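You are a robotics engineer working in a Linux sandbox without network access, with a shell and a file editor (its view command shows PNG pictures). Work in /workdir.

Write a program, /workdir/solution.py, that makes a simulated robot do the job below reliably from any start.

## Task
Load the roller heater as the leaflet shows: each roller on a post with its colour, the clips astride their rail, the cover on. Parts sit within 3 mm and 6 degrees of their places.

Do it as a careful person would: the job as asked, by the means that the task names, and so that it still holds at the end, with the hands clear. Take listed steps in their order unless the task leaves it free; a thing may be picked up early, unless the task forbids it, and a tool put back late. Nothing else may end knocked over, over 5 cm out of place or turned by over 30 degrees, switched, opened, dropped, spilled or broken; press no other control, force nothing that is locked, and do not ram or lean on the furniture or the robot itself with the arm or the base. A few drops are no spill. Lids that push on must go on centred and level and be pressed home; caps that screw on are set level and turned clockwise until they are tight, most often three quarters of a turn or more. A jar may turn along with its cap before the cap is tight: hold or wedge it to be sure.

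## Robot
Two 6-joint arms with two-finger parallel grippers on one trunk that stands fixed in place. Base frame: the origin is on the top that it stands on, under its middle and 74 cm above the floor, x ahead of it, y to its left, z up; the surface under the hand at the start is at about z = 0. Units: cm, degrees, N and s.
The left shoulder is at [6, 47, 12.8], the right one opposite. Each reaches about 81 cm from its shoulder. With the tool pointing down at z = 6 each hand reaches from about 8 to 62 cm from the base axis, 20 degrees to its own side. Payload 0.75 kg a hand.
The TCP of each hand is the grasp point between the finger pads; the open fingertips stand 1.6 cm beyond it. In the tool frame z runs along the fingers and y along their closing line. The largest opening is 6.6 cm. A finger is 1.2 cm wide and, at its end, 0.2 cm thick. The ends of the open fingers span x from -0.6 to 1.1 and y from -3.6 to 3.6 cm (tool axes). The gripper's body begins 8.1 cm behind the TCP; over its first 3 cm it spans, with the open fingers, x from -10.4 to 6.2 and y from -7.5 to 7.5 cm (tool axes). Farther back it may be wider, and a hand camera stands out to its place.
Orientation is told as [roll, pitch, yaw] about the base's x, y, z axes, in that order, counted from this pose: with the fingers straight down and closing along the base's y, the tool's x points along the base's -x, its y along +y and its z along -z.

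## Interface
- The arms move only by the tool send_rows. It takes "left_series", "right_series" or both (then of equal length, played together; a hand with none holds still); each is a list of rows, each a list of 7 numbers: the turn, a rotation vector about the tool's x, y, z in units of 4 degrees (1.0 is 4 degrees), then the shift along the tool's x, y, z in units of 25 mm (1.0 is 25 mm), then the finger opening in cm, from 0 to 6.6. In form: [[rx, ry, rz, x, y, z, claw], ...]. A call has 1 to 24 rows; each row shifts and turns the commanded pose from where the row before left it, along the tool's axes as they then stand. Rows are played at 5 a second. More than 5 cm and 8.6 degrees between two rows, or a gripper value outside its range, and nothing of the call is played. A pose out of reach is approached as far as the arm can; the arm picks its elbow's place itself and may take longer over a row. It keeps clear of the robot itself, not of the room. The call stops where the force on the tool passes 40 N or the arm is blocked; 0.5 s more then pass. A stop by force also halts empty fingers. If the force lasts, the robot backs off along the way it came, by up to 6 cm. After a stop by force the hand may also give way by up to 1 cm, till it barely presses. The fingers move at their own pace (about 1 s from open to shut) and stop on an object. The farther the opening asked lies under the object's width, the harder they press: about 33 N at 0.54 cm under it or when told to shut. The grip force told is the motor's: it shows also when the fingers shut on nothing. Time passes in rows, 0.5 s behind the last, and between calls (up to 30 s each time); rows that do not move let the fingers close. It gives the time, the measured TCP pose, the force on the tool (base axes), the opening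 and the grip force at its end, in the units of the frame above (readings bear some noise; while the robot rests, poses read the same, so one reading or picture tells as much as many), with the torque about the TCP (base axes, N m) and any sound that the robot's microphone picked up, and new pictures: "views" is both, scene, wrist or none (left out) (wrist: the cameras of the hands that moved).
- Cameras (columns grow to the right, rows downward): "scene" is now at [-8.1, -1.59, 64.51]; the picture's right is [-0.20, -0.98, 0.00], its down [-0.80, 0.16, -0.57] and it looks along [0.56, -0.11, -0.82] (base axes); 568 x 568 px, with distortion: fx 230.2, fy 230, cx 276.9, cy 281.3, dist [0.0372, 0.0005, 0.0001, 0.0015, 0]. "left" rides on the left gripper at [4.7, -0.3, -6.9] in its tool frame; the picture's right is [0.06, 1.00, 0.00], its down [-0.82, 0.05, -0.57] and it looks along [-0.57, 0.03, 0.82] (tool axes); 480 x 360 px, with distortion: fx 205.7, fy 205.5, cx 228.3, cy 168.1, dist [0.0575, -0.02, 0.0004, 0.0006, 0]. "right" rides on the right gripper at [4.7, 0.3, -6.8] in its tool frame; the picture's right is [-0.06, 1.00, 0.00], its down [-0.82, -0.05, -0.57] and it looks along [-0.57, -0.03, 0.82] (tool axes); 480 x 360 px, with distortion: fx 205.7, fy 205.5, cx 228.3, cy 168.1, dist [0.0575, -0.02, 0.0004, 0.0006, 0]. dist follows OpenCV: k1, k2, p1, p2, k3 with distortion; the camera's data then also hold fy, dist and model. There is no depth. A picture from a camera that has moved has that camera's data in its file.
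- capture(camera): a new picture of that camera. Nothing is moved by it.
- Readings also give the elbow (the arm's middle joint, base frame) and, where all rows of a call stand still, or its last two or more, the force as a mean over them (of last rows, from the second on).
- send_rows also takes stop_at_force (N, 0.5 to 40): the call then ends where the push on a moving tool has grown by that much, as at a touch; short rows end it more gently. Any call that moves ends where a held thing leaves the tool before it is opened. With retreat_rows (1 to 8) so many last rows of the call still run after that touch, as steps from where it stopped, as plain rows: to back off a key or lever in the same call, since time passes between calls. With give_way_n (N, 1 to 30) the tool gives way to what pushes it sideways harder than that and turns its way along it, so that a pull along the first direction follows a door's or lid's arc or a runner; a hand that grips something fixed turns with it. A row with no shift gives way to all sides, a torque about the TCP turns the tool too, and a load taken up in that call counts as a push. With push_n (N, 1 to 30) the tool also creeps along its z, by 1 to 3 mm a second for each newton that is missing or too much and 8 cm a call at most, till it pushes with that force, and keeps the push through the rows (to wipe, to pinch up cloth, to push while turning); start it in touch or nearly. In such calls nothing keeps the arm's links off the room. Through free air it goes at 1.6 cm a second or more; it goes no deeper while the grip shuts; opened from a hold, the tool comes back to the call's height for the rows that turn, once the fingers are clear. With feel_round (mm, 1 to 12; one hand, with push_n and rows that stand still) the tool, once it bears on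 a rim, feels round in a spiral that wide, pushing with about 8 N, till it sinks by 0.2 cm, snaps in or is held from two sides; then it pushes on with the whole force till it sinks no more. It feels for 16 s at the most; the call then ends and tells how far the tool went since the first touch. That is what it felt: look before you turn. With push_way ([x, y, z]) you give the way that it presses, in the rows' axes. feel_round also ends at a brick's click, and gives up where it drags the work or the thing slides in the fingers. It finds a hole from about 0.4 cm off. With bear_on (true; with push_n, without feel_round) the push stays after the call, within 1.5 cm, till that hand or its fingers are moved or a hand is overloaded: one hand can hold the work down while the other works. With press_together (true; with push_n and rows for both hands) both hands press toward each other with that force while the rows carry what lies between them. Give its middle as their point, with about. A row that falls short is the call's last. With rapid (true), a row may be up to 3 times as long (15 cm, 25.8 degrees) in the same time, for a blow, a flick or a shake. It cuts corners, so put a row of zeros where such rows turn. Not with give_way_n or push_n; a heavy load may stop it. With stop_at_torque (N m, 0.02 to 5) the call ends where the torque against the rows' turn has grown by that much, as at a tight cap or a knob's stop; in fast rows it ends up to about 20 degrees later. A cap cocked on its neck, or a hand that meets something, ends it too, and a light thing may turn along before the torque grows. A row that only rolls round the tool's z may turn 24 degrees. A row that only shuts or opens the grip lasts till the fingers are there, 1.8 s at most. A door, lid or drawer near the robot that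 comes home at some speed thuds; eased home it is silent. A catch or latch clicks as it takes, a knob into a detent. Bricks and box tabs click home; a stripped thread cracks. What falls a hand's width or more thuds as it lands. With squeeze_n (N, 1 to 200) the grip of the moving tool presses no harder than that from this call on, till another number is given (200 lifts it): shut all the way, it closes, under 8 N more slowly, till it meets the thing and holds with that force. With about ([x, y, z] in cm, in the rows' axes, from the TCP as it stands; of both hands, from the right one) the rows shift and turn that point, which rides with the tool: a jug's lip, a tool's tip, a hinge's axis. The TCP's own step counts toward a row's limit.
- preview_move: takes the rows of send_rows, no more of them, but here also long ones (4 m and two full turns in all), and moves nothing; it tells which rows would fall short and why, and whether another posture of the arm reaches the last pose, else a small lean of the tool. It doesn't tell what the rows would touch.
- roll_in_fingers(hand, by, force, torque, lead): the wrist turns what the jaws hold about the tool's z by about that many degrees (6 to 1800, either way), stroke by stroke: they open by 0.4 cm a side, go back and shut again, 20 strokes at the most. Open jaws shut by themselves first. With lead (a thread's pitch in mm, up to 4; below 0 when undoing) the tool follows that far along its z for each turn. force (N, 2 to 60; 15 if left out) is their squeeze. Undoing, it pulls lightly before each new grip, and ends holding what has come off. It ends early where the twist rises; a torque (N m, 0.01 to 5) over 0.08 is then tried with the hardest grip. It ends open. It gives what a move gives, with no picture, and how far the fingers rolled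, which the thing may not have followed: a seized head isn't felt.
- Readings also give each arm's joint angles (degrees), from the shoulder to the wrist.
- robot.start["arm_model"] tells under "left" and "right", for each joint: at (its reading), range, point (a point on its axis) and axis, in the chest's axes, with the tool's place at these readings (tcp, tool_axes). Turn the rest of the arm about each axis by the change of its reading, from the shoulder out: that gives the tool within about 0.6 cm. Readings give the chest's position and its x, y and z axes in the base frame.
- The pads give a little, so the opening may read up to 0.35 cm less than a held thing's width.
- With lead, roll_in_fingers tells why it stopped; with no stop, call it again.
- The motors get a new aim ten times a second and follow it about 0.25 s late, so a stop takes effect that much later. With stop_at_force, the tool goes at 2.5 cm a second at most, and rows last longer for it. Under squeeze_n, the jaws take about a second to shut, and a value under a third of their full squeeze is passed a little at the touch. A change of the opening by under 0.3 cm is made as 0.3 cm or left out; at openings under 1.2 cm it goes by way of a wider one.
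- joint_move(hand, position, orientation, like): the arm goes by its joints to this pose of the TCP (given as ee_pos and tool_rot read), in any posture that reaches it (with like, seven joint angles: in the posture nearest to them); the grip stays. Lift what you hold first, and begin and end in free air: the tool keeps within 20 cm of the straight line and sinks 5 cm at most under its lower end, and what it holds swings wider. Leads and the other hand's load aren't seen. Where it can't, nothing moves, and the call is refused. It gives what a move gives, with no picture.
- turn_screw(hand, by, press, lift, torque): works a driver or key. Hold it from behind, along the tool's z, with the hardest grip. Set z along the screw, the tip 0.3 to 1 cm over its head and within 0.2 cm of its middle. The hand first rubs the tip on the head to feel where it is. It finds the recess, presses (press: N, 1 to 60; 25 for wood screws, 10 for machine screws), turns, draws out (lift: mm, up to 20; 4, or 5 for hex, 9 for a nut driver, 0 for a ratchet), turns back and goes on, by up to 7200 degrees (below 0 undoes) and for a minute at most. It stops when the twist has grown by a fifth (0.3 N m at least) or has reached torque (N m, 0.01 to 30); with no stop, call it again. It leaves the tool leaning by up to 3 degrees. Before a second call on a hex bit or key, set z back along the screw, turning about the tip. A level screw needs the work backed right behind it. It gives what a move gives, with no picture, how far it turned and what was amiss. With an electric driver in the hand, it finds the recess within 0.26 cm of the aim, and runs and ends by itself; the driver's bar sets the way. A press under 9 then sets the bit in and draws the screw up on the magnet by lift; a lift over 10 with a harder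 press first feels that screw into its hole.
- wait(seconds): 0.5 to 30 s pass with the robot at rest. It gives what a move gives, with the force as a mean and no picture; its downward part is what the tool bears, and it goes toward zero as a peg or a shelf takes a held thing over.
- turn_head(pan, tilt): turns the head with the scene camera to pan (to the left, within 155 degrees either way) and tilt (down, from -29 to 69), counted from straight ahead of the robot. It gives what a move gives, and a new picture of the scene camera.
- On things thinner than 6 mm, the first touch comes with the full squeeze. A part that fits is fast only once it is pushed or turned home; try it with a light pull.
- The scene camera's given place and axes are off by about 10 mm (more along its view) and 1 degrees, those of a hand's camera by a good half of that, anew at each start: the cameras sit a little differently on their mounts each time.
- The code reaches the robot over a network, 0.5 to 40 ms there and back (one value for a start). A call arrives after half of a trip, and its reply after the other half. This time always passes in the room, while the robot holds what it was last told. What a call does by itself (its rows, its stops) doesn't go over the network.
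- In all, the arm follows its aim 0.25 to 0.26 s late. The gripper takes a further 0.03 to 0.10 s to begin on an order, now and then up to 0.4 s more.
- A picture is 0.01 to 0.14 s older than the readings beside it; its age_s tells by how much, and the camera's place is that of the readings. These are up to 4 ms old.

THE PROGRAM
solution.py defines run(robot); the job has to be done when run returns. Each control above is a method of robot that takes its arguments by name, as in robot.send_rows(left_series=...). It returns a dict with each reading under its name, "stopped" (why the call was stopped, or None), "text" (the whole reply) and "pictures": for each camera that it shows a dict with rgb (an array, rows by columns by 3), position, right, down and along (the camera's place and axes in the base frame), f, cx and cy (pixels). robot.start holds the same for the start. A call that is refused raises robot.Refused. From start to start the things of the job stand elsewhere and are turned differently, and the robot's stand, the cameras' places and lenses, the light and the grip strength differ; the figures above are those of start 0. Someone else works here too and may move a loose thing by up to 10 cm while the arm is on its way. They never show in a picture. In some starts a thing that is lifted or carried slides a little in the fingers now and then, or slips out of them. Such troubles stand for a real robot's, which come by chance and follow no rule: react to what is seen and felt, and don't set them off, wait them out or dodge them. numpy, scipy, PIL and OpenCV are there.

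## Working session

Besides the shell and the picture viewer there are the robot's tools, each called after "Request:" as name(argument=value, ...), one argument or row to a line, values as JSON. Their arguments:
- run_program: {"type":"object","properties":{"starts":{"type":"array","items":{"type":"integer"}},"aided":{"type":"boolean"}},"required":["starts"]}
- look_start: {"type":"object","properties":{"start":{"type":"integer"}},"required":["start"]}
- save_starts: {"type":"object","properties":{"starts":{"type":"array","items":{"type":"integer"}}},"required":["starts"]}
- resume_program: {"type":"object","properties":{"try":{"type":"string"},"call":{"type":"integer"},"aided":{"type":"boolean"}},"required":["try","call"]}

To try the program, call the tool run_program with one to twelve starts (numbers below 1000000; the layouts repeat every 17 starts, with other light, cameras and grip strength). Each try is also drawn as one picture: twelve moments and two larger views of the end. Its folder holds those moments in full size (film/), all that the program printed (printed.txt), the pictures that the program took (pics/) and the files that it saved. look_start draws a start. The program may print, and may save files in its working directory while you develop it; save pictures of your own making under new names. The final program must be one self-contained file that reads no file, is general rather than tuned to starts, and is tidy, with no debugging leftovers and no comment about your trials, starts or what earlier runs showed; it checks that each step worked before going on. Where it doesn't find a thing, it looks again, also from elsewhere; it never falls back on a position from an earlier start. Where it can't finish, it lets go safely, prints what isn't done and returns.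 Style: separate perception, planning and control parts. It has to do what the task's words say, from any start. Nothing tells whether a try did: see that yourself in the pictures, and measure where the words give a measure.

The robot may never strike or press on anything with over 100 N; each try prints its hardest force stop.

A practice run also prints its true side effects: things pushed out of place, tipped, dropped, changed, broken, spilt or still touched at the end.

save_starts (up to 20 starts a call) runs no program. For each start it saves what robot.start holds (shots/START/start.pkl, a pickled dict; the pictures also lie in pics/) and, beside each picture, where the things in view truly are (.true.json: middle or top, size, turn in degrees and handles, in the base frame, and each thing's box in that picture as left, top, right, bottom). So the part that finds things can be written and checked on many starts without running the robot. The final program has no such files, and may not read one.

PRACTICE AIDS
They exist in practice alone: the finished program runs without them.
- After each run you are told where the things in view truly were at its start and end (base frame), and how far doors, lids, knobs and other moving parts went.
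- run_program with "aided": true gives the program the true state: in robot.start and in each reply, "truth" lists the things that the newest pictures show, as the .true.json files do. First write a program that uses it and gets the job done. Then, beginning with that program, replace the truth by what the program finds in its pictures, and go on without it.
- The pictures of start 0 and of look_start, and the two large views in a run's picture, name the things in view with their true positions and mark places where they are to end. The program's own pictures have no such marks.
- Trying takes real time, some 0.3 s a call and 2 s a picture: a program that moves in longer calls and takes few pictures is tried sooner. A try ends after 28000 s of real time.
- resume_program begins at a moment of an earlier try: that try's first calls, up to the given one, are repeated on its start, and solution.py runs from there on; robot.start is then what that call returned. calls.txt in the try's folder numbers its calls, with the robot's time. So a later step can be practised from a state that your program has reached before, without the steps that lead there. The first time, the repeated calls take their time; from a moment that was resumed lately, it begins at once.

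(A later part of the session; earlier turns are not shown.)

```bash
cd /workdir && cat dev/trace.py dev/force.py tmp/seen.py dev/tx.sh dev/t.sh; ls runs | tail -5; ls runs/043*
```

```text
# ---- dev tracing (not part of the final file) ----
import pickle as _pk, traceback as _tb, time as _time
_OUT = []
_CALLS = []
def _log(*a): _OUT.append('%4d ' % len(_CALLS) + ' '.join(str(x) for x in a))
def _r(v, n=2): return '[' + ' '.join('%.*f' % (n, x) for x in np.ravel(v)) + ']'
def _tw(T): x = to_twist(T); return _r(np.degrees(x[:3]), 1) + _r(x[3:])
class _Proxy:
    def __init__(s, r): s._r = r; s.start = r.start; s.Refused = r.Refused; s.last = r.start; s.truth = r.start.get('truth')
    def __getattr__(s, name):
        def call(**kw):
            try: rep = getattr(s._r, name)(**kw)
            except s.Refused as e:
                _log('REFUSED', name, e); _CALLS.append((name, kw, str(e))); raise
            _CALLS.append((name, kw, _strip(rep))); s.last = rep
            if rep.get('pictures') and rep.get('truth'): s.truth = rep['truth']
            if rep.get('stopped'): _log('STOPPED', rep['stopped'])
            return rep
        return call
def _strip(rep):
    out = {k: v for k, v in rep.items() if k not in ('arm_model',)}
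    out['pictures'] = {c: {k: v for k, v in p.items() if k != 'rgb'} for c, p in (rep.get('pictures') or {}).items()}
    return out
def _wrap(owner, name, after=None, before=None):
    f = owner[name] if isinstance(owner, dict) else getattr(owner, name, None)
    if f is None: return
    def g(*a, **k):
        if before: before(*a, **k)
        out = f(*a, **k)
        if after: after(out, *a, **k)
        return out
    if isinstance(owner, dict): owner[name] = g
    else: setattr(owner, name, g)
_FITS = []
def _fitlog(what, fit, guess):
    if fit is None: return _log('   ', what, 'NONE')
    _FITS.append((len(_CALLS), what, fit)) if globals().get('_KEEP') else None
    _log('   ', what, '%d/%d' % (fit.support, fit.expected), 's%.2f' % getattr(fit, 'score', 0), 'at', _r(fit.pose[:3, 3]), 'yaw %.1f tilt %.1f' % (yaw_of(fit.pose), tilt_of(fit.pose)),
         'd', _tw(inverse(guess) @ fit.pose) if guess is not None else '', 'sd', _r(np.sqrt(np.diag(fit.covariance)[3:])))
_depth = [0]
def _nested(name, label):
    f = globals()[name]
    def g(*a, **k):
        _depth[0] += 1
        try: out = f(*a, **k)
        finally: _depth[0] -= 1
        if not _depth[0]: label(out, *a, **k)
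        return out
    globals()[name] = g
_nested('fit_part', lambda o, v, kind, guess, *a, **k: _fitlog('fit ' + kind.name, o, guess))
_nested('find_part', lambda o, v, kind, guess, *a, **k: _fitlog('find ' + kind.name, o, guess))
_nested('find_seated', lambda o, v, kind, guess, *a, **k: _fitlog('fit ' + kind.name, o, guess))
_nested('fit_heater', lambda o, v, l, guess, *a, **k: _fitlog('fit heater', o, guess))
_nested('find_heater', lambda o, v, l, near=None, *a, **k: _fitlog('find heater', o, near))
_nested('find_standing', lambda o, v, kind: o and _log('    standing', kind.name, *[_r(T[:2, 3], 1) + '%.2f' % d for T, d in o]))
_nested('find_held', lambda o, v, kind, tool, grasp, *a: _fitlog('held ' + kind.name, o, tool @ inverse(grasp.tool)))
_nested('find_fallen', lambda o, v, kind, near, *a: _log('    fallen', kind.name, len(v), 'near', _r(near, 1), None if o is None else (_r(apply(o, kind.shape.middle)), 'z', _r(o[:3, 2]), 'x', _r(o[:3, 0]))))
_G = globals()
_wrap(_G, 'calibrate', lambda o, m, *a: _log('CALIB', _r(o[1], 1), [_r(x.offsets, 1) for x in m.values()]))
_wrap(Planner, 'next_move', lambda m, *a, **k: _log('PLAN', m and (m.hand, m.part.kind.name, 'held' if isinstance(m.part, Hold) else _r(m.part.middle, 1), 'grasp', [g is m.grasp for g in m.part.grasps].index(True), 'pitch %.0f' % (180 - tilt_of(m.grasp.tool)), 'slot', m.slot, _r(m.place[:3, 3], 1), 'tilt %.0f' % tilt_of(m.place), 'cost %.1f' % m.cost)))
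_wrap(Arm, 'follow', lambda o, s, goals, point: _log('      go', s.hand[0], _r(apply(s.tool, point)), 'miss', _r(np.degrees(to_twist(s.goal @ inverse(s.tool))[:3]), 1), _r(s.miss(s.goal, point)), 'b%.1f' % (s.bias[0, 1] + s.heading[1] * s.bias[1, 1]), 'P%.1f' % s.pushes[-1] if s.strain.any() else '', 'L' + _r((s.q - s.locked)[s.COARSE]) if s.locked is not None else '', 'F', _r(s.force, 0), 'w', s.width))
_wrap(Arm, 'lower', lambda o, s, goal, point, within=.15, **k: o < within or _log('    lowered', o, 'miss', _r(s.miss(goal, point))))
_wrap(Scout, 'sight_seated', lambda o, s, v, m, *a: _log('  SEEN', m.slot, o and _tw(o[0]) + ' eye ' + _r(unit(o[1] - m.part.kind.shape.middle), 1)))
_wrap(Job, 'check_seated', before=lambda s, m: _G.__setitem__('_SLOT', m.slot))
_wrap(_G, 'merged', lambda o, kind, sightings, felt: _log('  SITS', _SLOT, _tw(o), 'n', len(sightings), 'felt', felt and round(felt, 2)))
_wrap(Arm, 'press', lambda o, s, goal, point, f, **k: _log('    pressed to %.0f N, left %.2f' % (f, o), 'miss', _r(s.miss(goal, point)[:2]), 'push %.0f max %.0f' % (s.pushes[-1], max(s.pushes))))
_wrap(Arm, 'set_fingers', lambda o, s, op, **k: _log('    fingers', op, '->', s.width))
_wrap(Setback, '__init__', lambda o, s, m='': _log('SETBACK', m))
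for _n in ('pick', 'seat', 'put_down', 'survey', 'park', 'locate_heater', 'recover', 'examine', 'check_seated'):
    for _c in (Job, Scout): _wrap(_c, _n, before=lambda *a, _n=_n, **k: _log(' ', _n.upper()))
def print(*a): _log("PRINT", *a) if not str(a[0]).startswith("calls") else __builtins__["print"](*a) if isinstance(__builtins__, dict) else __builtins__.print(*a)
def _restore(job):
    import base64, zlib
    st = _pk.loads(zlib.decompress(base64.b64decode(_STATE)))
    for h, a in job.scout.arms.items():
        for k, v in st[h].items(): setattr(a, k, v)
        for k, v in st[h + 'm'].items(): setattr(a.model, k, v)
    t = job.table; t.heater, t.loaded, t.bare = st['heater'], st['loaded'], st['bare']
    t.loose = [Part(KINDS[k], p, d) for k, p, d in st['loose']]
    if st['hold']:
        k, h, g, o = st['hold']; t.hold = Hold(KINDS[k], h, Grasp(*g), o)
    if st.get('lost'): t.lost = KINDS[st['lost'][0]], st['lost'][1]
    job.scout.out, job.scout.calibrated = st['out'], True
def _prestart(robot):
    if '_STATE' in _G:
        robot.start = dict(robot.start); robot.start['pictures'] = {h: dict(right=X, down=Y, along=Z, position=0 * X) for h in HANDS}
        _wrap(Job, '__init__', lambda o, s, *a: _restore(s))
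_run = run
def run(robot):
    p = _Proxy(robot); t0 = _time.process_time(); _prestart(p)
    try: _run(p)
    except Exception:
        _log(_tb.format_exc()); print(_tb.format_exc()[-600:])
    finally:
        _log('END t', p.last.get('time_s'), 'cpu %.0f' % (_time.process_time() - t0))
        if not globals().get('_KEEP'):
            open('trace.txt', 'w').write('\n'.join(_OUT) + '\n')
            _pk.dump((_strip(robot.start) | {'arm_model': None}, _CALLS), open('calls.pkl', 'wb'))
            print('calls', len(_CALLS), '|', ' | '.join(l.strip()[:90] for l in _OUT if 'SETBACK' in l)[-700:])
_TRUTH = [None]
def _true_rel(job, hold, move):
    T = _TRUTH[0].truth
    if not T: return
    h = [t for t in T if 'heater' in t['name']]
    seat = job.table.heater @ move.place
    c = [t for t in T if 'clip' in t['name'] and np.hypot(*(np.array(t['centre'][:2]) - seat[:2, 3])) < 1.6]
    if h and c:
        H = upright(*h[0]['centre'][:2], 0, h[0]['yaw'])
        _log('    TRUE', 'heater', h[0]['centre'], h[0]['yaw'], 'clip', c[0]['centre'], c[0]['yaw'], 'rel', _r(apply(inverse(H @ move.place), c[0]['centre'])))
_wrap(_Proxy, '__init__', lambda o, s, r: _TRUTH.__setitem__(0, s))
_wrap(Job, 'aim', lambda o, s, arm, hold, place: hold.kind is CLIP and (_log('    AIM foot in seat', _r(-arm.miss(o, hold.foot) @ (s.table.heater @ place)[:3, :3]), 'sidestep', _r(place[:3, 3] - s.unchecked.place[:3, 3])), _true_rel(s, hold, s.unchecked)))
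_wrap(Scout, 'sight_seated', lambda o, s, v, m, *a: m.part.kind is CLIP and _true_rel(s, None, m))
_FORCED = set()
_merged = merged
def merged(kind, sightings, felt):
    sits = _merged(kind, sightings, felt)
    if kind is CLIP and _SLOT not in _FORCED:
        _FORCED.add(_SLOT); _log('FORCED'); sits = shifted(sits, max(0.25 - sits[2, 3], 0) * Z)
    return sits
import glob,re,sys,numpy as np
N=r'(-?[\d.]+)'
for f in sorted(sum((glob.glob('runs/%s*/trace.txt'%p) for p in sys.argv[1:]),[])):
    print('==',f.split('/')[1]); seen=[]; slide=None; hist=[]; pitch=side=None
    for l in open(f):
        m=re.search(r"PLAN .*'clip', 'held'.*pitch (\d+)",l)
        if m: pitch=m[1]
        m=re.search(r'sidestep \[\S+ (\S+)',l)
        if m: side=m[1]
        m=re.search(r'pressed to .* max (\d+)',l)
        if m: hist.append(m[1])
        m=re.search(r'SEEN (1[0-3]) (None|\[%s %s \S+\]\[%s %s %s\] eye \[%s %s \S+\])'%((N,)*7),l)
        if m: seen.append('None' if m[2]=='None' else '(%s|y%s z%s e%s,%s)'%(m[3],m[6],m[7],m[8],m[9]))
        m=re.search(r'^\s*(\d+)\s+SITS (1[0-3]) \[%s %s \S+\]\[%s %s %s\] n \d felt (\S+)'%((N,)*5),l)
        if m:
            s='%s s%s p%s a%s F%s felt%s => z%s y%s x%s t%s,%s  %s'%(m[1],m[2],pitch,side,'/'.join(hist[-3:-1]),m[8],m[7],m[6],m[5],m[3],m[4],''.join(seen))
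            print(re.sub(r'(?<!\d)0\.','.',s).replace('-.0,','0,').replace('-.0)','0)')); seen=[]
#!/bin/bash
# tx.sh run [grep -E pattern]: compact experiment trace
sed 's/  */ /g; s/ sd \[.*//; s/-0\.0\([] ]\)/0\1/g; s/ 0\.\([0-9]\)/ .\1/g; s/\[0\./[./g; s/-0\./-./g' /workdir/runs/$1/trace.txt | grep -E "${2:-.}" | cut -c1-200
#!/bin/bash
# t.sh run from to
awk -v a=${2:-0} -v b=${3:-99999} '$1>=a && $1<=b' /workdir/runs/$1/trace.txt | sed 's/  */ /g; s/ sd \[.*//; s/-0\.0\([] ]\)/0\1/g; s/ 0\.\([0-9]\)/ .\1/g; s/\[0\./[./g; s/-0\./-./g' | cut -c1-150
042_start127
043_start121
043_start124
043_start125
043_start127
runs/043_start121:
calls.pkl
calls.txt
film
film.png
pics
printed.txt
solution.py
trace.txt

runs/043_start124:
calls.pkl
calls.txt
film
film.png
pics
printed.txt
solution.py
trace.txt

runs/043_start125:
calls.pkl
calls.txt
film
film.png
pics
printed.txt
solution.py
trace.txt

runs/043_start127:
calls.pkl
calls.txt
film
film.png
pics
printed.txt
solution.py
trace.txt
```

```bash
cd /workdir && python3 tmp/seen.py 043 | cut -c1-170; cat src/10_geometry.py | sed -n 1,170p
```

```text
== 043_start121
534 s10 p0 a.00 F13/15 felt.14 => z.03 y.05 x-.05 t.1,.7  (1.4|y-.01 z.36 e.0,-.3)(-.6|y.03 z.03 e-.6,-.1)
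586 s10 p0 a.04 F13/27 felt.61 => z.49 y-.03 x-.06 t-1.9,2.2  (-1.3|y-.12 z.79 e.0,-.3)(-2.3|y-.05 z.63 e-.6,-.1)
647 s10 p0 a.02 F13/13 felt.15 => z.00 y.05 x-.07 t-.8,1.3  (-1.1|y-.06 z.32 e0,-.3)(-1.5|y.02 z.06 e-.6,-.1)
708 s11 p8 a.00 F9/16 felt-.06 => z-.10 y.03 x-.04 t.7,.8  (.5|y-.12 z.28 e0,-.3)(-.7|y-.01 z.02 e-.6,0)
767 s11 p8 a.02 F9/27 felt.51 => z.46 y-.16 x-.06 t-8.5,.6  (-7.6|y-.29 z.84 e0,-.3)(-8.7|y-.16 z.68 e-.6,0)
814 s11 p8 a-.04 F8/8 felt.09 => z.03 y.08 x-.06 t-5.7,2.1  (-5.2|y-.11 z.54 e0,-.4)(-5.8|y.08 z.19 e-.6,0)
866 s11 p8 a-.02 F9/10 felt.21 => z.03 y.03 x-.06 t-4.8,1.3  (-3.9|y-.12 z.51 e0,-.3)(-5.0|y.03 z.16 e-.6,0)
919 s11 p8 a-.01 F8/9 felt.07 => z-.00 y.12 x-.06 t-3.1,1.3  (-2.7|y-.10 z.63 e0,-.3)(-3.9|y.09 z.09 e-.6,0)
966 s12 p8 a.00 F9/10 felt-.05 => z-.03 y.11 x.03 t-1.2,-1.1  (-.7|y-.07 z.52 e0,-.3)(-1.9|y.09 z.05 e-.7,.0)
1018 s12 p8 a.08 F9/26 felt.4 => z.35 y-.06 x.01 t-8.8,-.7  (-9.0|y-.19 z.65 e0,-.3)(-8.8|y-.03 z.64 e-.7,.0)
1069 s12 p8 a.06 F7/8 felt.17 => z.08 y.02 x-.02 t-6.1,.2  (-2.9|y-.06 z.52 e0,-.4)(-7.7|y-.02 z.22 e-.7,.0)
1118 s12 p8 a.06 F9/9 felt.05 => z-.00 y.02 x.01 t-3.1,-.8  (-2.1|y-.13 z.47 e0,-.4)(-3.9|y-.00 z.11 e-.7,.0)
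1173 s13 p8 a.00 F13/13 felt.01 => z-.04 y.05 x-.03 t-1.3,.8  (-1.1|y-.12 z.48 e0,-.3)(-1.5|y.02 z.11 e-.6,0)
1217 s13 p8 a.03 F11/26 felt.6 => z.51 y-.21 x-.06 t-7.9,1.7  (-5.7|y-.31 z1.01 e0,-.3)(-8.6|y-.23 z.67 e-.6,0)
1269 s13 p8 a-.05 F10/13 felt.23 => z.14 y.04 x.00 t-7.5,.2  (-6.2|y-.08 z.54 e0,-.3)(-8.8|y-.01 z.40 e-.6,0)
1321 s13 p8 a-.04 F10/23 felt.26 => z.15 y-.00 x-.04 t-9.4,1.9  (-8.2|y-.16 z.67 e.0,-.3)(-9.3|y-.02 z.41 e-.6,0)
1368 s13 p8 a-.04 F11/13 felt.19 => z.08 y.05 x-.05 t-6.3,2.1  (-5.2|y-.14 z.67 e0,-.3)(-6.6|y.03 z.31 e-.6,0)
1420 s13 p8 a-.03 F13/14 felt.06 => z-.01 y.07 x-.06 t-2.7,1.5  (-2.0|y-.09 z.58 e0,-.3)(-3.2|y.03 z.13 e-.6,0)
== 043_start124
504 s10 p16 a.00 F7/8 felt-.08 => z-.05 y-.04 x.02 t-1.5,-1.0  (-.7|y-.04 z.05 e.0,-.4)(-1.2|y-.04 z-.02 e-.7,.0)
565 s10 p16 a-.03 F8/15 feltNone => z.50 y-.13 x.01 t-4.7,-.6  (-3.9|y-.12 z.54 e0,-.4)(-5.3|y-.14 z.60 e-.7,.0)
617 s10 p16 a-.08 F8/8 felt-.12 => z-.03 y.02 x.03 t-2.0,-1.0  (-.7|y.01 z.13 e.0,-.4)(-2.1|y.01 z.01 e-.7,.0)
671 s11 p8 a.00 F15/15 felt-.05 => z-.06 y-.02 x.03 t-3.2,-1.7  (-2.0|y-.13 z.34 e.0,-.3)(-3.3|y-.00 z-.08 e.6,-.1)
729 s11 p8 a-.02 F14/14 felt.06 => z-.01 y-.02 x.03 t-3.2,-.7  (-1.2|y-.09 z.33 e0,-.3)(-3.2|y-.02 z.00 e.6,-.1)
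794 s12 p0 a.00 F16/27 felt.54 => z.45 y-.12 x-.01 t-5.1,-.0  (-4.7|y-.13 z.56 e0,-.3)(-4.9|y-.10 z.49 e.7,.2)
819 s12 p0 a.00 F16/27 feltNone => z1.11 y-.54 x-.01 t-9.2,-.7  (-8.7|y-.53 z1.10 e.0,-.2)(-9.0|y-.53 z1.12 e.7,.2)
874 s12 p0 a-.30 F17/27 felt.79 => z.84 y.23 x-.00 t-4.1,-.0  (-3.0|y.17 z1.16 e0,-.3)(-4.4|y.19 z.78 e.7,.2)
894 s12 p0 a-.30 F17/27 feltNone => z.81 y.34 x-.03 t-3.9,.6  (-3.0|y.24 z1.30 e.0,-.2)(-4.0|y.30 z.71 e.7,.2)
920 s12 p0 a-.30 F17/27 feltNone => z1.42 y.42 x-.00 t-1.9,-.8  (-1.9|y.42 z1.42 e.0,-.2)NoneNone
947 s12 p0 a-.30 F17/27 feltNone => z1.25 y.33 x.02 t-5.2,.1  (-5.2|y.33 z1.25 e.0,-.2)NoneNone
1014 s12 p10 a-.03 F27/27 feltNone => z-.01 y.04 x.02 t-3.4,-.9  (-2.6|y-.01 z.28 e-.1,-.3)(-4.4|y.01 z.02 e.6,.1)
1069 s13 p16 a.00 F9/27 felt.44 => z.55 y-.17 x.00 t-5.6,.6  (-4.9|y-.24 z.76 e.0,-.4)(-5.9|y-.22 z.63 e.6,-.4)
1124 s13 p16 a-.12 F13/13 felt.08 => z.20 y-.00 x.00 t-10.8,-.6  (-4.8|y-.02 z.55 e0,-.4)(-12.9|y-.09 z.47 e.6,-.2)
1179 s13 p16 a-.12 F12/12 felt.14 => z.19 y.01 x.01 t-9.6,.8  (-7.9|y-.08 z.50 e.0,-.4)(-10.5|y-.07 z.36 e.6,-.2)
1230 s13 p16 a-.12 F12/12 felt.05 => z.12 y-.03 x.03 t-7.2,.0  (-5.6|y-.13 z.47 e.0,-.4)(-7.8|y-.09 z.22 e.6,-.3)
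1290 s13 p16 a-.13 F16/16 felt.11 => z.20 y-.04 x.00 t-10.3,1.3  (-5.5|y-.06 z.54 e.0,-.4)(-11.9|y-.12 z.41 e.6,-.3)
1349 s13 p16 a-.13 F7/7 felt.16 => z.19 y.07 x-.00 t-8.9,.3  (-4.9|y.01 z.52 e0,-.4)(-10.5|y-.04 z.44 e.6,-.3)
1405 s13 p16 a-.12 F10/11 felt.06 => z.15 y.03 x.02 t-7.8,.0  (-7.1|y-.09 z.46 e.0,-.4)(-8.3|y-.03 z.23 e.6,-.3)
1464 s13 p16 a-.12 F12/12 felt.07 => z.14 y-.02 x.02 t-8.1,-.4  (-6.6|y-.12 z.49 e.0,-.4)(-8.9|y-.10 z.27 e.6,-.3)
== 043_start125
470 s10 p0 a.00 F8/8 felt.07 => z-.04 y.02 x-.05 t0,.9  (-.3|y-.04 z.23 e0,-.3)(-.4|y-.01 z-.04 e-.6,.1)
527 s10 p0 a.02 F7/7 felt.12 => z-.03 y.04 x-.06 t.7,1.0  (1.5|y-.06 z.43 e0,-.3)(.1|y.00 z-.03 e-.6,.1)
578 s11 p8 a.00 F6/6 felt-.01 => z-.05 y.12 x.06 t-1.2,-1.8  (-.2|y-.08 z.58 e0,-.3)(-1.0|y.13 z-.02 e.6,-.1)
633 s11 p8 a.09 F8/8 felt.16 => z.04 y.01 x.02 t-4.2,-.4  (-.9|y-.13 z.75 e0,-.3)(-4.5|y-.02 z.14 e.7,-.1)
686 s12 p0 a.00 F10/12 felt.16 => z.00 y.09 x.06 t-1.9,-1.2  (-1.2|y-.00 z.53 e0,-.3)(-3.1|y.03 z.06 e.6,.1)
742 s12 p0 a.07 F10/13 felt.24 => z.08 y-.03 x.09 t-3.7,-1.5  (-2.6|y-.08 z.54 e-.1,-.3)(-4.1|y-.08 z.20 e.6,.0)
823 s13 p0 a.00 F16/17 felt.07 => z-.02 y.01 x.05 t-1.6,-1.4  (-1.2|y-.14 z.57 e0,-.3)(-1.3|y-.03 z.10 e.6,-.3)
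886 s13 p0 a.01 F17/23 feltNone => z.10 y-.02 x.05 t-4.8,-1.4  (-3.6|y-.15 z.80 e0,-.3)(-5.2|y-.09 z.16 e.6,-.3)
951 s13 p0 a.00 F16/16 felt.12 => z.01 y.06 x.06 t-1.7,-1.3  (-1.6|y-.11 z.53 e0,-.3)(-1.9|y.06 z.04 e.6,-.3)
== 043_start127
478 s13 p24 a.00 F9/12 felt-.14 => z-.03 y-.08 x-.01 t.5,.1  (-.0|y-.09 z.01 e0,-.5)(-.0|y-.12 z-.01 e-.6,.1)
541 s13 p24 a.06 F9/17 felt.73 => z.55 y-.19 x-.05 t-6.2,1.0  (-7.0|y-.29 z.65 e0,-.5)(-3.8|y-.11 z.49 e-.6,.1)
594 s13 p24 a.14 F9/9 felt.02 => z.09 y-.03 x.00 t-5.4,-.4  (-4.2|y-.04 z.22 e0,-.5)(-7.5|y-.11 z.15 e-.6,.1)
645 s13 p24 a.15 F7/9 felt.03 => z.00 y.06 x.01 t-2.3,.0  (-3.9|y-.06 z.12 e0,-.5)(-1.5|y.10 z.11 e-.6,.1)
701 s12 p16 a.00 F8/8 felt.03 => z-.11 y.11 x-.04 t-1.5,1.3  (-.6|y-.07 z.31 e0,-.4)(-.6|y.16 z-.02 e-.6,-.1)
757 s12 p16 a-.08 F10/10 felt.14 => z.02 y.02 x-.01 t-6.4,1.1  (-5.2|y-.20 z.47 e0,-.4)(-5.1|y.09 z.28 e-.6,-.1)
816 s12 p16 a-.09 F9/23 felt.45 => z.37 y-.01 x.00 t-5.0,.1  (-6.0|y-.29 z.76 e0,-.4)(-4.3|y.06 z.53 e-.6,-.1)
866 s12 p16 a-.09 F5/5 felt.16 => z.08 y.06 x-.01 t-7.4,.3  (-6.4|y-.21 z.68 e0,-.4)(-6.9|y.06 z.33 e-.6,-.1)
926 s12 p16 a-.10 F9/9 felt.13 => z.01 y.02 x-.01 t-5.6,.3  (-5.3|y-.22 z.42 e0,-.4)(-5.2|y.06 z.19 e-.6,-.2)
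981 s12 p16 a-.10 F9/27 felt.45 => z.38 y-.12 x-.03 t-6.9,.8  (-5.9|y-.30 z.70 e0,-.4)(-6.6|y-.07 z.51 e-.6,-.2)
1051 s12 p16 a-.08 F10/25 felt.43 => z.21 y.05 x.01 t-4.4,-.6  (-6.0|y-.26 z.68 e0,-.4)(-3.2|y.08 z.38 e-.7,-.1)
1119 s11 p0 a.00 F10/11 felt-.06 => z-.06 y.05 x-.01 t-1.5,.8  (-2.1|y-.07 z.40 e0,-.3)(-1.7|y.02 z.02 e-.6,0)
1175 s11 p0 a-.03 F11/17 feltNone => z.57 y.22 x.03 t4.5,.8  (3.2|y.08 z1.02 e0,-.3)(4.1|y.18 z.63 e-.6,0)
1233 s11 p0 a-.13 F17/12 feltNone => z.54 y-.06 x-.02 t-1.4,1.3  (-1.6|y-.13 z.74 e0,-.2)(-1.7|y-.06 z.65 e-.6,.0)
1290 s11 p0 a-.11 F10/11 felt.11 => z-.01 y.08 x.03 t1.5,-.8  (3.0|y.05 z.34 e0,-.3)(1.7|y.07 z.06 e.6,0)
1343 s10 p8 a.00 F16/16 felt-.01 => z-.04 y.01 x-.01 t-.6,.4  (-1.3|y-.18 z.47 e0,-.3)(-.5|y-.10 z.14 e-.6,-.4)
1404 s10 p8 a-.01 F16/26 felt.52 => z.52 y-.20 x.01 t-5.3,-.5  (-2.6|y-.24 z.73 e0,-.3)(-5.3|y-.30 z.77 e-.6,-.4)
1463 s10 p8 a.08 F17/17 felt.13 => z.06 y.05 x-.04 t-3.4,.6  (-4.4|y-.10 z.40 e0,-.3)(-2.9|y-.03 z.23 e-.6,-.4)
"""Load a hot-roller heater: rollers on their posts, clips on the rail, cover on.

The file has four parts:
  geometry    poses, the arm's kinematics and the shapes of the things
  perception  finding things in pictures and fitting their edges; calibration
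  planning    choosing a hand, a grasp and, where no hand reaches both ends, a stopover
  control     moving the arms, picking, seating, checking, and the job itself
Lengths are in cm and angles in degrees. A pose is a 4 x 4 matrix.
"""
import copy
import functools
import itertools
from collections import Counter, defaultdict, namedtuple

import cv2
import numpy as np
from scipy.optimize import least_squares
from scipy.spatial.transform import Rotation

# =============================================================================
# Geometry
# =============================================================================

X, Y, Z = np.eye(3)
HANDS = ("left", "right")
SIDE = {"left": 1, "right": -1}
TOOL_DOWN = np.diag([-1.0, 1.0, -1.0])


def unit(v):
    return v / np.maximum(np.linalg.norm(v, axis=-1, keepdims=True), 1e-9)


def wrap(angle, period=360):
    return (angle + period / 2) % period - period / 2


def turn(axis, angle):
    """The rotation about axis 0, 1 or 2."""
    c, s = np.cos(np.radians(angle)), np.sin(np.radians(angle))
    i, j = (axis + 1) % 3, (axis + 2) % 3
    R = np.eye(3)
    R[i, i], R[i, j], R[j, i], R[j, j] = c, -s, s, c
    return R


def pose(R=np.eye(3), p=(0, 0, 0)):
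    T = np.eye(4)
    T[:3, :3], T[:3, 3] = R, p
    return T


def upright(x, y, z=0.0, yaw=0.0):
    return pose(turn(2, yaw), (x, y, z))


def inverse(T):
    return pose(T[:3, :3].T, -T[:3, :3].T @ T[:3, 3])


def apply(T, points):
    return np.asarray(points, float) @ T[:3, :3].T + T[:3, 3]


def shifted(T, by):
    """One pose, or a stack of them, moved without turning."""
    return T + pose(p=by) - np.eye(4)


def turned_about(T, R, pivot):
    return pose(R, pivot - R @ pivot) @ T


def yaw_of(T):
    return np.degrees(np.arctan2(T[1, 0], T[0, 0]))


def tilt_of(T):
    return np.degrees(np.arccos(np.clip(T[2, 2], -1, 1)))


def on_table(T):
    return upright(*T[:2, 3], 0, yaw_of(T))


def apart(A, B):
    """The distance between two poses, seen from above."""
    return np.linalg.norm(A[:2, 3] - B[:2, 3])


def from_twist(x):
    """A pose from a rotation vector (radians) and a shift."""
    return pose(Rotation.from_rotvec(x[:3]).as_matrix(), x[3:])


def to_twist(T):
    return np.r_[Rotation.from_matrix(T[:3, :3]).as_rotvec(), T[:3, 3]]


def differ(A, B, distance, angle):
    change = to_twist(inverse(A) @ B)
    return np.linalg.norm(change[3:]) > distance or np.linalg.norm(change[:3]) > np.radians(angle)


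def adjoint(T):
    """Carries a small twist from the frame T into the frame that T is given in."""
    R = T[:3, :3]
    return np.block([[R, np.zeros((3, 3))], [np.cross(T[:3, 3], R.T).T, R]])


def spread(turns, shifts):
    """The covariance of a twist with these deviations about and along the axes."""
    return np.diag(np.r_[np.radians(turns) * np.ones(3), np.multiply(shifts, np.ones(3))] ** 2)


# ---- The arm ----------------------------------------------------------------

UPPER_ARM, FOREARM, WRIST_TO_TCP = np.array([6.0, 0.0, 30.0]), 30.0, 19.97
FLANGE = turn(1, 90)


def shoulder(hand):
    return np.array([6.0, 47.0 * SIDE[hand], 12.8])


def forward_kinematics(hand, q):
    upper = turn(2, q[0]) @ turn(1, q[1])
    fore = upper @ turn(1, q[2] - 90)
    R = fore @ turn(0, q[3]) @ turn(1, q[4]) @ turn(0, q[5]) @ FLANGE
    return pose(R, shoulder(hand) + upper @ UPPER_ARM + fore[:, 0] * FOREARM + R[:, 2] * WRIST_TO_TCP)


def inverse_kinematics(hand, T):
    """The joint angles for one tool pose or for a stack of them; out of reach the arm is straight."""
    wrist = T[..., :3, 3] - T[..., :3, 2] * WRIST_TO_TCP - shoulder(hand)
    x, y, z = np.moveaxis(wrist, -1, 0)
    upper, crook = np.linalg.norm(UPPER_ARM), np.arctan2(UPPER_ARM[0], UPPER_ARM[2])
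    bend = np.arccos(np.clip((x * x + y * y + z * z - upper ** 2 - FOREARM ** 2) / (2 * upper * FOREARM), -1, 1))
    rise = np.arctan2(z, np.hypot(x, y)) + np.arctan2(FOREARM * np.sin(bend), upper + FOREARM * np.cos(bend))
    a1, dip = np.arctan2(y, x), bend - rise
    ahead = np.stack([np.cos(a1) * np.cos(dip), np.sin(a1) * np.cos(dip), -np.sin(dip)], -1)
    across = np.stack([-np.sin(a1), np.cos(a1), 0 * a1], -1)
    M = np.stack([ahead, across, np.cross(ahead, across)], -2) @ T[..., :3, :3] @ FLANGE.T
    return np.degrees(np.stack([a1, np.pi / 2 - crook - rise, bend + crook,
                                np.arctan2(M[..., 1, 0], -M[..., 2, 0]),
                                np.arccos(np.clip(M[..., 0, 0], -1, 1)),
                                np.arctan2(M[..., 0, 1], M[..., 0, 2])], -1))


def tool_pose(position, yaw=0.0, pitch=0.0):
    """Fingers down, turned by yaw, then pitched so that they point away from the camera's side."""
    return pose(turn(2, yaw) @ turn(1, -pitch) @ TOOL_DOWN, position)


def read_tool_pose(reply, hand):
    R = Rotation.from_euler("xyz", reply[hand + "_tool_rot"], degrees=True).as_matrix()
    return pose(R @ TOOL_DOWN, reply[hand + "_ee_pos"])


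def read_camera_pose(picture):
    u, _, vt = np.linalg.svd(np.array([picture["right"], picture["down"], picture["along"]]).T)
    return pose(u @ vt, picture["position"])
```

```bash
cd /workdir && dev/t.sh 043_start121 660 770 | cut -c1-140
```

```text
 660 find clip 117/138 s0.87 at [25.22 -25.01 .39] yaw 134.9 tilt .1 d [-.1 .1 -.8][.01 .11 .31]
 661 go r [25.37 -24.92 16.25] miss [-.3 .2 .0] [-.15 -.10 -.13] b0.0 F [-6 -7 -7] w 3.63
 662 go r [25.38 -24.87 11.46] miss [-.5 .4 .2] [-.16 -.14 -.27] b0 F [3 1 6] w 3.63
 663 go r [25.20 -24.91 9.07] miss [.1 .1 -.2] [.02 -.10 -.03] b0.2 F [2 2 6] w 3.63
 664 go r [25.17 -24.96 7.96] miss [.1 .0 -.1] [.05 -.05 .00] b0.1 F [1 2 7] w 3.63
 665 go r [25.26 -24.98 7.28] miss [-.1 .1 -.1] [-.04 -.04 -.02] b0.0 F [0 2 6] w 3.63
 666 go r [25.35 -25.00 6.52] miss [-.3 .1 -.1] [-.13 -.02 .07] b0.0 F [1 2 6] w 3.63
 667 find clip 106/137 s0.90 at [25.22 -25.07 .55] yaw 134.9 tilt .3 d [-.3 .0 -.1][-.04 .04 .16]
 668 go r [25.25 -25.14 5.63] miss [-.1 0 .2] [-.04 .06 -.05] b-.1 F [2 1 6] w 3.63
 669 go r [25.23 -25.17 4.94] miss [-.1 0 .4] [-.01 .10 -.01] b0.1 F [1 1 6] w 3.63
 670 go r [25.22 -25.04 4.30] miss [.5 -.2 -.1] [-.00 -.04 .05] b0.2 F [2 1 6] w 3.63
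 671 fingers .0 -> 1.66
 672 go r [25.23 -24.96 13.62] miss [-.4 .2 -.2] [-.01 -.11 -.11] b0.0 F [-1 0 -8] w 1.63
 672 PLAN ('right', 'clip', 'held', 'grasp', 0, 'pitch 8', 'slot', 11, '[10.4 -1.5 5.0]', 'tilt 0', 'cost 2.2')
 672 SEAT
 673 go r [13.59 -10.34 13.64] miss [-.5 .2 .4] [-.08 -.22 -.14] b0.0 F [-3 -12 -6] w 1.63
 674 held clip 55/67 s0.96 at [13.51 -10.43 13.89] yaw 26.2 tilt 1.5 d [.8 1.4 1.2][-.05 -.02 .18]
 674 fit heater 140/149 s0.00 at [23.53 -7.36 -.02] yaw -155.3 tilt .2 d [-.2 0 -.4][-.04 -.16 -.02]
 674 AIM foot in seat [.01 -.09 8.90] sidestep [.00 .00 .00]
 675 go r [13.61 -10.15 11.40] miss [-.4 .3 .0] [-.15 -.20 -.32] b0.0 L[-.05 -.47 .03] F [4 12 2] w 1.63
 676 go r [13.45 -10.34 10.02] miss [-.3 .1 .1] [.02 -.02 -.06] b0 L[.06 .23 .17] F [1 2 5] w 1.63
 677 go r [13.46 -10.33 9.24] miss [0 .1 -.3] [.01 -.02 .08] b0.2 L[.06 .10 -.23] F [-4 -11 -5] w 1.63
 678 go r [13.40 -10.24 8.58] miss [-.2 -.2 -.1] [.06 -.11 -.05] b0.2 L[-.02 -.13 -.25] F [-4 -10 -3] w 1.63
 679 held clip 46/57 s0.90 at [13.42 -10.19 8.60] yaw 24.1 tilt 3.1 d [-.1 -.3 -.7][.03 .02 .01]
 679 fit heater 68/77 s0.00 at [23.52 -7.35 -.03] yaw -155.3 tilt .2 d [0 -.2 .1][.01 -.02 -.03]
 679 AIM foot in seat [.02 .15 3.61] sidestep [.00 .00 .00]
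 680 go r [13.41 -10.31 8.58] miss [.0 -.2 .1] [.05 -.02 .02] b0.1 L[-.04 -.06 -.05] F [-0 -2 1] w 1.63
 681 go r [13.43 -10.36 8.27] miss [-.1 -.1 .1] [.03 .02 -.04] b0.1 L[-.02 .11 .09] F [-1 2 6] w 1.63
 682 go r [13.42 -10.42 7.75] miss [.3 -.2 .1] [.04 .09 .17] b0.2 L[-.07 .14 -.07] F [-2 -8 -1] w 1.59
 683 go r [13.52 -10.24 7.78] miss [-.2 .1 .0] [-.06 -.09 -.03] b0.1 L[-.05 -.11 -.04] F [-2 -8 -1] w 1.59
 684 go r [13.53 -10.21 7.79] miss [-.1 .1 .0] [-.07 -.12 -.01] b0.1 L[.01 -.14 .07] F [0 -2 -2] w 1.59
 685 go r [13.47 -10.31 7.78] miss [.1 .0 0] [-.01 -.03 .01] b0.0 L[.03 -.16 .06] F [2 10 -2] w 1.59
 686 go r [13.48 -10.40 7.47] miss [0 .0 .1] [-.02 .07 -.04] b0 L[-.04 .15 .03] F [1 1 5] w 1.59
 687 go r [13.47 -10.44 6.99] miss [.3 .0 -.1] [-.01 .11 .13] b0.1 L[.00 .15 -.03] F [-2 -10 -1] w 1.59
 688 go r [13.56 -10.42 6.98] miss [-.2 .4 -.1] [-.10 .09 -.24] b0.1 L[.03 .08 .12] F [-3 -18 2] w 1.59
 689 go r [13.53 -10.38 6.92] miss [.0 .1 0] [-.07 .05 -.19] b0.1 P3.1 L[-.04 -.15 .04] F [-2 -16 5] w 1.59
 690 go r [13.48 -10.32 6.79] miss [-.1 .0 .1] [-.02 -.02 -.12] b0.1 P5.6 L[-.03 -.09 .07] F [1 0 13] w 1.59
 691 go r [13.43 -10.32 6.67] miss [-.2 -.1 -.4] [.02 -.01 -.13] b0.1 P7.2 L[-.09 -.04 -.62] F [1 4 14] w 1.59
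 692 go r [13.44 -10.34 6.38] miss [0 .1 .1] [.02 .01 .04] b0.1 P8.9 L[.08 .13 .20] F [2 4 14] w 1.59
 692 pressed to 26 N, left .08 miss [.02 .01] push 8 max 9
 693 go r [13.45 -10.41 6.09] miss [.1 .1 -.1] [.01 .07 .04] b0.1 P8.4 L[.08 .16 .10] F [-1 -5 9] w 1.59
 694 go r [13.47 -10.34 5.80] miss [.2 -.1 0] [-.01 .01 .04] b0.1 P7.9 L[-.02 -.12 -.01] F [-3 -12 7] w 1.59
 695 go r [13.48 -10.33 5.71] miss [.0 0 0] [-.02 -.00 -.16] b0.1 P7.4 L[-.06 -.20 -.07] F [-0 -4 16] w 1.59
 696 go r [13.49 -10.34 5.70] miss [-.2 .0 -.1] [-.03 .01 -.24] b0.1 P9.5 L[-.05 -.03 -.16] F [2 5 24] w 1.59
 697 go r [13.50 -10.35 5.68] miss [-.2 .0 -.1] [-.04 .02 -.23] b0.1 P12.7 L[-.07 .00 -.19] F [2 5 25] w 1.59
 698 go r [13.48 -10.48 5.21] miss [.3 0 -.1] [-.02 .15 .22] b0.1 P15.7 L[-.07 .22 -.20] F [4 8 14] w 1.59
 698 pressed to 26 N, left .05 miss [-.02 .15] push 13 max 16
 699 go r [13.51 -10.51 4.98] miss [.2 .1 .1] [-.05 .18 -.02] b0.1 P12.8 L[-.06 .22 .15] F [-1 -16 15] w 1.59
 700 go r [13.54 -10.51 4.98] miss [.1 .1 -.1] [-.08 .18 -.25] b0.1 P13.1 L[-.13 .06 -.14] F [-1 -16 18] w 1.59
 701 go r [13.55 -10.50 4.98] miss [.1 .1 -.2] [-.09 .17 -.25] b0.1 P16.5 L[-.14 .03 -.25] F [0 -18 24] w 1.59
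 702 go r [13.55 -10.50 4.98] miss [.1 .1 .1] [-.09 .17 -.25] b0.1 P20.0 L[-.13 .04 .07] F [1 -13 28] w 1.59
 702 pressed to 22 N, left .74 miss [-.09 .17] push 23 max 23
 703 go r [13.39 -10.15 9.04] miss [.0 0 .1] [.01 -.01 -.00] b0.0 F [-4 -12 -4] w 1.59
 704 fingers 2.29 -> 2.29
 705 go r [13.38 -10.26 14.67] miss [-.4 .1 -.1] [.08 -.01 -.17] b0 F [-1 -1 -8] w 2.29
 705 CHECK_SEATED
 706 fit heater 117/128 s0.00 at [23.53 -7.36 -.06] yaw -155.3 tilt .1 d [.1 -.1 -.1][.00 .02 -.06]
 706 fit clip 81/88 s0.92 at [13.47 -10.45 5.23] yaw 24.6 tilt .6 d [.5 .3 -.1][-.03 -.12 .28]
 706 SEEN 11 [.5 .3 -.1][-.03 -.12 .28] eye [0 -.3 .9]
 707 go r [8.48 -8.95 15.78] miss [-.6 -.1 0] [.05 -.18 -.28] b0.0 F [-0 13 1] w 6.59
 708 fit heater 103/108 s0.00 at [23.54 -7.34 -.09] yaw -155.0 tilt .2 d [-.1 -.2 .3][-.02 .00 -.09]
 708 fit clip 162/170 s0.92 at [13.32 -10.47 4.97] yaw 22.9 tilt 2.6 d [-.7 2.4 -2.1][-.20 -.01 .02]
 708 SEEN 11 [-.7 2.4 -2.1][-.20 -.01 .02] eye [-.6 0 .8]
 708 SITS 11 [.7 .8 -.5][-.04 .03 -.10] n 2 felt -.06
 708 FORCED
 709 go r [13.49 -10.16 14.65] miss [-.7 .2 .2] [-.06 -.17 -.10] b0.0 F [-3 -12 -4] w 2.37
 710 go r [13.53 -10.16 11.99] miss [-.3 .2 .4] [-.10 -.18 -.14] b0.1 F [1 2 6] w 2.37
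 711 go r [13.43 -10.23 10.64] miss [.0 .2 .2] [.00 -.10 .01] b0.0 F [2 2 6] w 2.37
 712 go r [13.29 -10.34 9.98] miss [-.2 -.2 -.4] [.14 .00 -.04] b-.1 F [1 3 6] w 2.37
 713 go r [13.51 -10.33 9.29] miss [.0 .2 -.1] [-.08 -.01 -.01] b0.1 F [0 3 5] w 2.37
 714 go r [13.52 -10.35 9.05] miss [.0 .2 .0] [-.09 .01 .00] b0.0 F [1 3 6] w 2.37
 715 fingers .0 -> 1.7
 716 go r [13.52 -10.58 5.73] miss [.4 -.1 .2] [-.03 .23 .38] b0.0 F [-4 -16 -6] w 1.7
 717 go r [13.45 -10.34 6.02] miss [.1 -.1 0] [.04 -.01 .31] b0.0 P0.0 F [-3 -15 -7] w 1.7
 718 go r [13.52 -10.30 6.26] miss [0 .1 -.1] [-.03 -.05 .36] b0.0 P0.0 F [-2 -15 -8] w 1.7
 719 go r [13.53 -10.31 6.59] miss [.2 -.1 .2] [-.04 -.04 .27] b0.0 P0.0 F [-3 -16 -7] w 1.66
 720 go r [13.51 -10.27 6.94] miss [-.1 -.2 .2] [-.02 -.08 .25] b0.0 P0.0 F [-3 -15 -7] w 1.66
 721 go r [13.52 -10.08 7.80] miss [-1.1 .2 .0] [-.03 -.27 -.26] b0.0 P0.0 F [-2 -11 -4] w 1.66
 722 go r [13.50 -10.28 8.56] miss [-.2 .1 -.3] [-.01 -.07 -.16] b0.0 P0.0 F [-2 -12 -4] w 1.66
 723 go r [13.38 -9.98 12.82] miss [.0 -.1 0] [.03 -.12 -.00] b0.0 F [-1 -7 -2] w 1.66
 724 go r [13.54 -10.07 13.64] miss [-.5 .1 -.2] [-.04 -.21 -.14] b0.0 F [-1 -2 -8] w 1.66
 724 PLAN ('right', 'clip', 'held', 'grasp', 0, 'pitch 8', 'slot', 11, '[10.4 -1.5 5.0]', 'tilt 0', 'cost 2.2')
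 724 SEAT
 725 go r [13.58 -10.16 13.68] miss [-.4 .2 .1] [-.13 -.17 -.18] b0.0 F [1 1 -2] w 1.66
 726 held clip 64/73 s0.91 at [13.62 -10.52 13.68] yaw 25.0 tilt 1.6 d [-1.0 1.8 .4][-.11 -.35 -.01]
 726 fit heater 138/144 s0.00 at [23.46 -7.77 -.03] yaw -154.3 tilt .3 d [.3 -.1 .9][.23 .36 -.03]
 726 AIM foot in seat [.33 .27 8.70] sidestep [.00 .02 .00]
 727 go r [13.53 -10.72 11.27] miss [-.4 .1 .1] [-.09 -.19 -.28] b0.0 L[-.04 -.38 .11] F [5 11 3] w 1.66
 728 go r [13.45 -10.85 9.95] miss [-.3 .2 -.4] [-.01 -.06 -.04] b0.0 L[.02 .08 -.38] F [1 3 6] w 1.66
 729 go r [13.46 -10.95 9.23] miss [-.1 .2 .1] [-.01 .04 .01] b0.1 L[.08 .18 .23] F [0 -3 2] w 1.66
 730 go r [13.49 -10.76 8.59] miss [-.1 .1 .1] [-.05 -.15 -.05] b0.2 L[.06 -.28 .18] F [-2 -12 -4] w 1.66
 731 held clip 57/61 s0.90 at [13.53 -10.68 8.59] yaw 25.6 tilt 2.4 d [-1.8 -.7 .0][.08 -.01 -.01]
 731 fit heater 76/82 s0.00 at [23.50 -7.70 -.00] yaw -154.0 tilt .1 d [0 -.1 .3][-.06 -.05 -.00]
 731 AIM foot in seat [.13 .21 3.57] sidestep [.00 .02 .00]
 732 go r [13.47 -10.83 8.58] miss [-.1 .0 .0] [.04 -.10 .01] b0.1 L[.10 -.09 .14] F [-0 -2 -1] w 1.66
 733 go r [13.43 -10.98 8.55] miss [.3 -.1 .1] [.08 .06 .03] b0.1 L[.07 -.10 .17] F [0 3 -1] w 1.66
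 734 go r [13.48 -10.99 8.45] miss [.1 .0 .1] [.03 .07 .10] b0.0 L[.06 .21 .20] F [2 11 2] w 1.66
 735 go r [13.57 -10.95 8.12] miss [-.2 0 .1] [-.06 .03 -.02] b0.0 L[-.16 .16 -.15] F [-3 -11 -3] w 1.66
 736 go r [13.58 -10.85 7.80] miss [-.1 -.1 .1] [-.07 -.07 -.03] b0.1 L[-.14 -.13 -.06] F [-2 -12 -2] w 1.63
 737 go r [13.54 -10.81 7.80] miss [-.1 .0 .0] [-.03 -.11 -.00] b0.1 L[-.00 -.15 .02] F [3 6 2] w 1.63
 738 go r [13.51 -10.83 7.84] miss [-.1 .0 -.1] [.00 -.09 -.04] b0.0 L[.03 -.15 -.05] F [4 11 -1] w 1.63
 739 go r [13.46 -11.02 7.94] miss [-.2 .1 -.1] [.05 .10 -.10] b0 L[.05 .29 -.01] F [3 12 3] w 1.63
 740 go r [13.46 -10.85 8.01] miss [-.2 0 -.1] [.05 -.08 -.07] b0.0 L[.08 -.08 .01] F [-4 -11 -4] w 1.63
 741 go r [13.59 -10.85 8.01] miss [-.1 .2 -.1] [-.08 -.07 -.00] b0.1 L[-.03 -.03 -.13] F [-1 -2 -1] w 1.63
 742 go r [13.60 -10.86 8.02] miss [-.1 .2 0] [-.09 -.07 -.01] b0.1 L[-.01 -.11 .04] F [0 -2 -3] w 1.66
 743 go r [13.52 -10.86 8.03] miss [-.1 0 .1] [-.01 -.07 -.01] b0.2 L[-.01 -.11 .02] F [2 10 1] w 1.63
 744 go r [13.50 -10.94 7.75] miss [.0 -.1 0] [.01 .02 -.07] b0 L[-.02 -.07 -.03] F [1 2 4] w 1.63
 745 go r [13.53 -10.94 7.41] miss [-.1 .0 0] [-.02 .02 -.01] b0.0 L[-.04 .12 -.08] F [0 3 5] w 1.63
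 746 go r [13.48 -11.05 7.03] miss [.2 -.1 .0] [.03 .12 .13] b0.1 L[-.01 .19 -.01] F [-2 -6 1] w 1.63
 747 go r [13.47 -10.86 6.94] miss [-.1 0 0] [.04 -.07 -.16] b0.1 P0.0 L[.05 -.25 .04] F [-4 -13 1] w 1.63
 748 go r [13.43 -10.85 6.92] miss [-.2 0 0] [.08 -.08 -.23] b0.1 P2.1 L[.12 -.22 .11] F [1 4 13] w 1.63
 749 go r [13.39 -10.83 6.88] miss [-.2 -.1 0] [.12 -.09 -.21] b0.1 P5.1 L[.09 -.17 -.00] F [-1 6 15] w 1.66
 750 go r [13.42 -10.85 6.75] miss [-.3 -.1 0] [.09 -.07 -.12] b0.1 P7.9 L[.05 .01 -.06] F [-1 7 15] w 1.66
 751 go r [13.48 -10.95 6.48] miss [0 0 0] [.03 .03 .03] b0.1 P9.4 L[.02 .14 -.05] F [-0 8 15] w 1.66
 752 go r [13.51 -11.04 6.18] miss [.2 .0 -.1] [.00 .12 .14] b0.1 P9.1 L[-.01 .22 -.07] F [-2 -4 7] w 1.66
 752 pressed to 26 N, left -.14 miss [.00 .12] push 7 max 9
 753 go r [13.54 -11.04 5.77] miss [.6 .0 .3] [-.03 .12 .16] b0.1 P7.2 L[.02 -.12 .40] F [-2 -10 6] w 1.66
 754 go r [13.54 -10.98 5.63] miss [.1 0 .0] [-.03 .06 -.11] b0.1 P5.1 L[-.07 -.07 .00] F [-1 -3 13] w 1.66
 755 go r [13.49 -10.91 5.46] miss [-.2 -.2 -.4] [.02 -.01 -.08] b0.1 P6.6 L[-.16 .02 -.71] F [-2 0 14] w 1.66
 756 go r [13.50 -10.89 5.43] miss [-.3 -.1 .1] [.02 -.03 -.22] b0.1 P7.6 L[-.04 -.01 .02] F [1 1 18] w 1.63
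 757 go r [13.48 -10.89 5.41] miss [-.3 .2 .0] [.03 -.03 -.23] b0.1 P10.6 L[.12 .04 .22] F [1 0 18] w 1.63
 758 go r [13.47 -10.86 5.41] miss [-.4 .0 -.2] [.05 -.07 -.25] b0.1 P13.8 L[.06 -.00 -.14] F [-3 -1 18] w 1.63
 759 go r [13.46 -10.85 5.40] miss [-.4 .0 -.2] [.06 -.08 -.24] b0.1 P17.2 L[.08 -.01 -.12] F [-1 5 23] w 1.63
 760 go r [13.45 -10.84 5.38] miss [-.4 .0 .1] [.06 -.09 -.23] b0.1 P20.4 L[.10 .00 .22] F [-1 11 26] w 1.63
 761 go r [13.44 -10.83 5.37] miss [-.4 .1 .1] [.07 -.10 -.24] b0.1 P23.5 L[.12 -.01 .23] F [-0 6 26] w 1.63
 761 pressed to 26 N, left .39 miss [.07 -.10] push 27 max 27
 761 pressed to 26 N, left 1.31 miss [.07 -.10] push 27 max 27
 762 go r [13.14 -10.29 9.64] miss [.0 0 .0] [.02 -.01 .01] b0.1 F [-2 -8 -2] w 1.63
 763 fingers 2.33 -> 2.33
 764 go r [13.28 -10.53 14.43] miss [-.2 .1 .1] [-.07 .19 .07] b0.2 F [0 -1 -9] w 2.33
 764 CHECK_SEATED
 765 fit heater 102/105 s0.00 at [23.47 -7.72 -.04] yaw -154.0 tilt .1 d [.1 -.1 0][.03 .01 -.04]
 765 fit clip 74/88 s0.92 at [13.56 -11.19 5.81] yaw 25.2 tilt 7.7 d [-7.6 -.3 -.7][-.04 -.29 .84]
 765 SEEN 11 [-7.6 -.3 -.7][-.04 -.29 .84] eye [0 -.3 .9]
 766 go r [8.52 -9.52 15.84] miss [-.6 -.2 -.1] [.05 -.18 -.34] b0.0 F [-1 12 2] w 6.59
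 767 fit heater 106/112 s0.00 at [23.46 -7.64 -.13] yaw -153.6 tilt .3 d [-.1 -.3 .4][.01 -.06 -.13]
 767 fit clip 107/146 s0.90 at [13.34 -11.19 5.60] yaw 25.9 tilt 8.8 d [-8.7 1.4 -.4][-.27 -.16 .68]
 767 SEEN 11 [-8.7 1.4 -.4][-.27 -.16 .68] eye [-.6 0 .8]
 767 SITS 11 [-8.5 .6 -.4][-.06 -.16 .46] n 2 felt .51
 768 go r [13.35 -10.62 14.89] miss [-.4 .3 .3] [.05 -.19 -.14] b0.0 F [-4 -12 -4] w 2.37
 769 go r [13.41 -10.64 12.23] miss [-.5 .2 -.2] [-.01 -.17 -.17] b0.0 F [-0 3 6] w 2.37
 770 go r [13.37 -10.83 10.85] miss [-.3 0 -.1] [.03 .02 .01] b0.1 F [0 2 5] w 2.37
```

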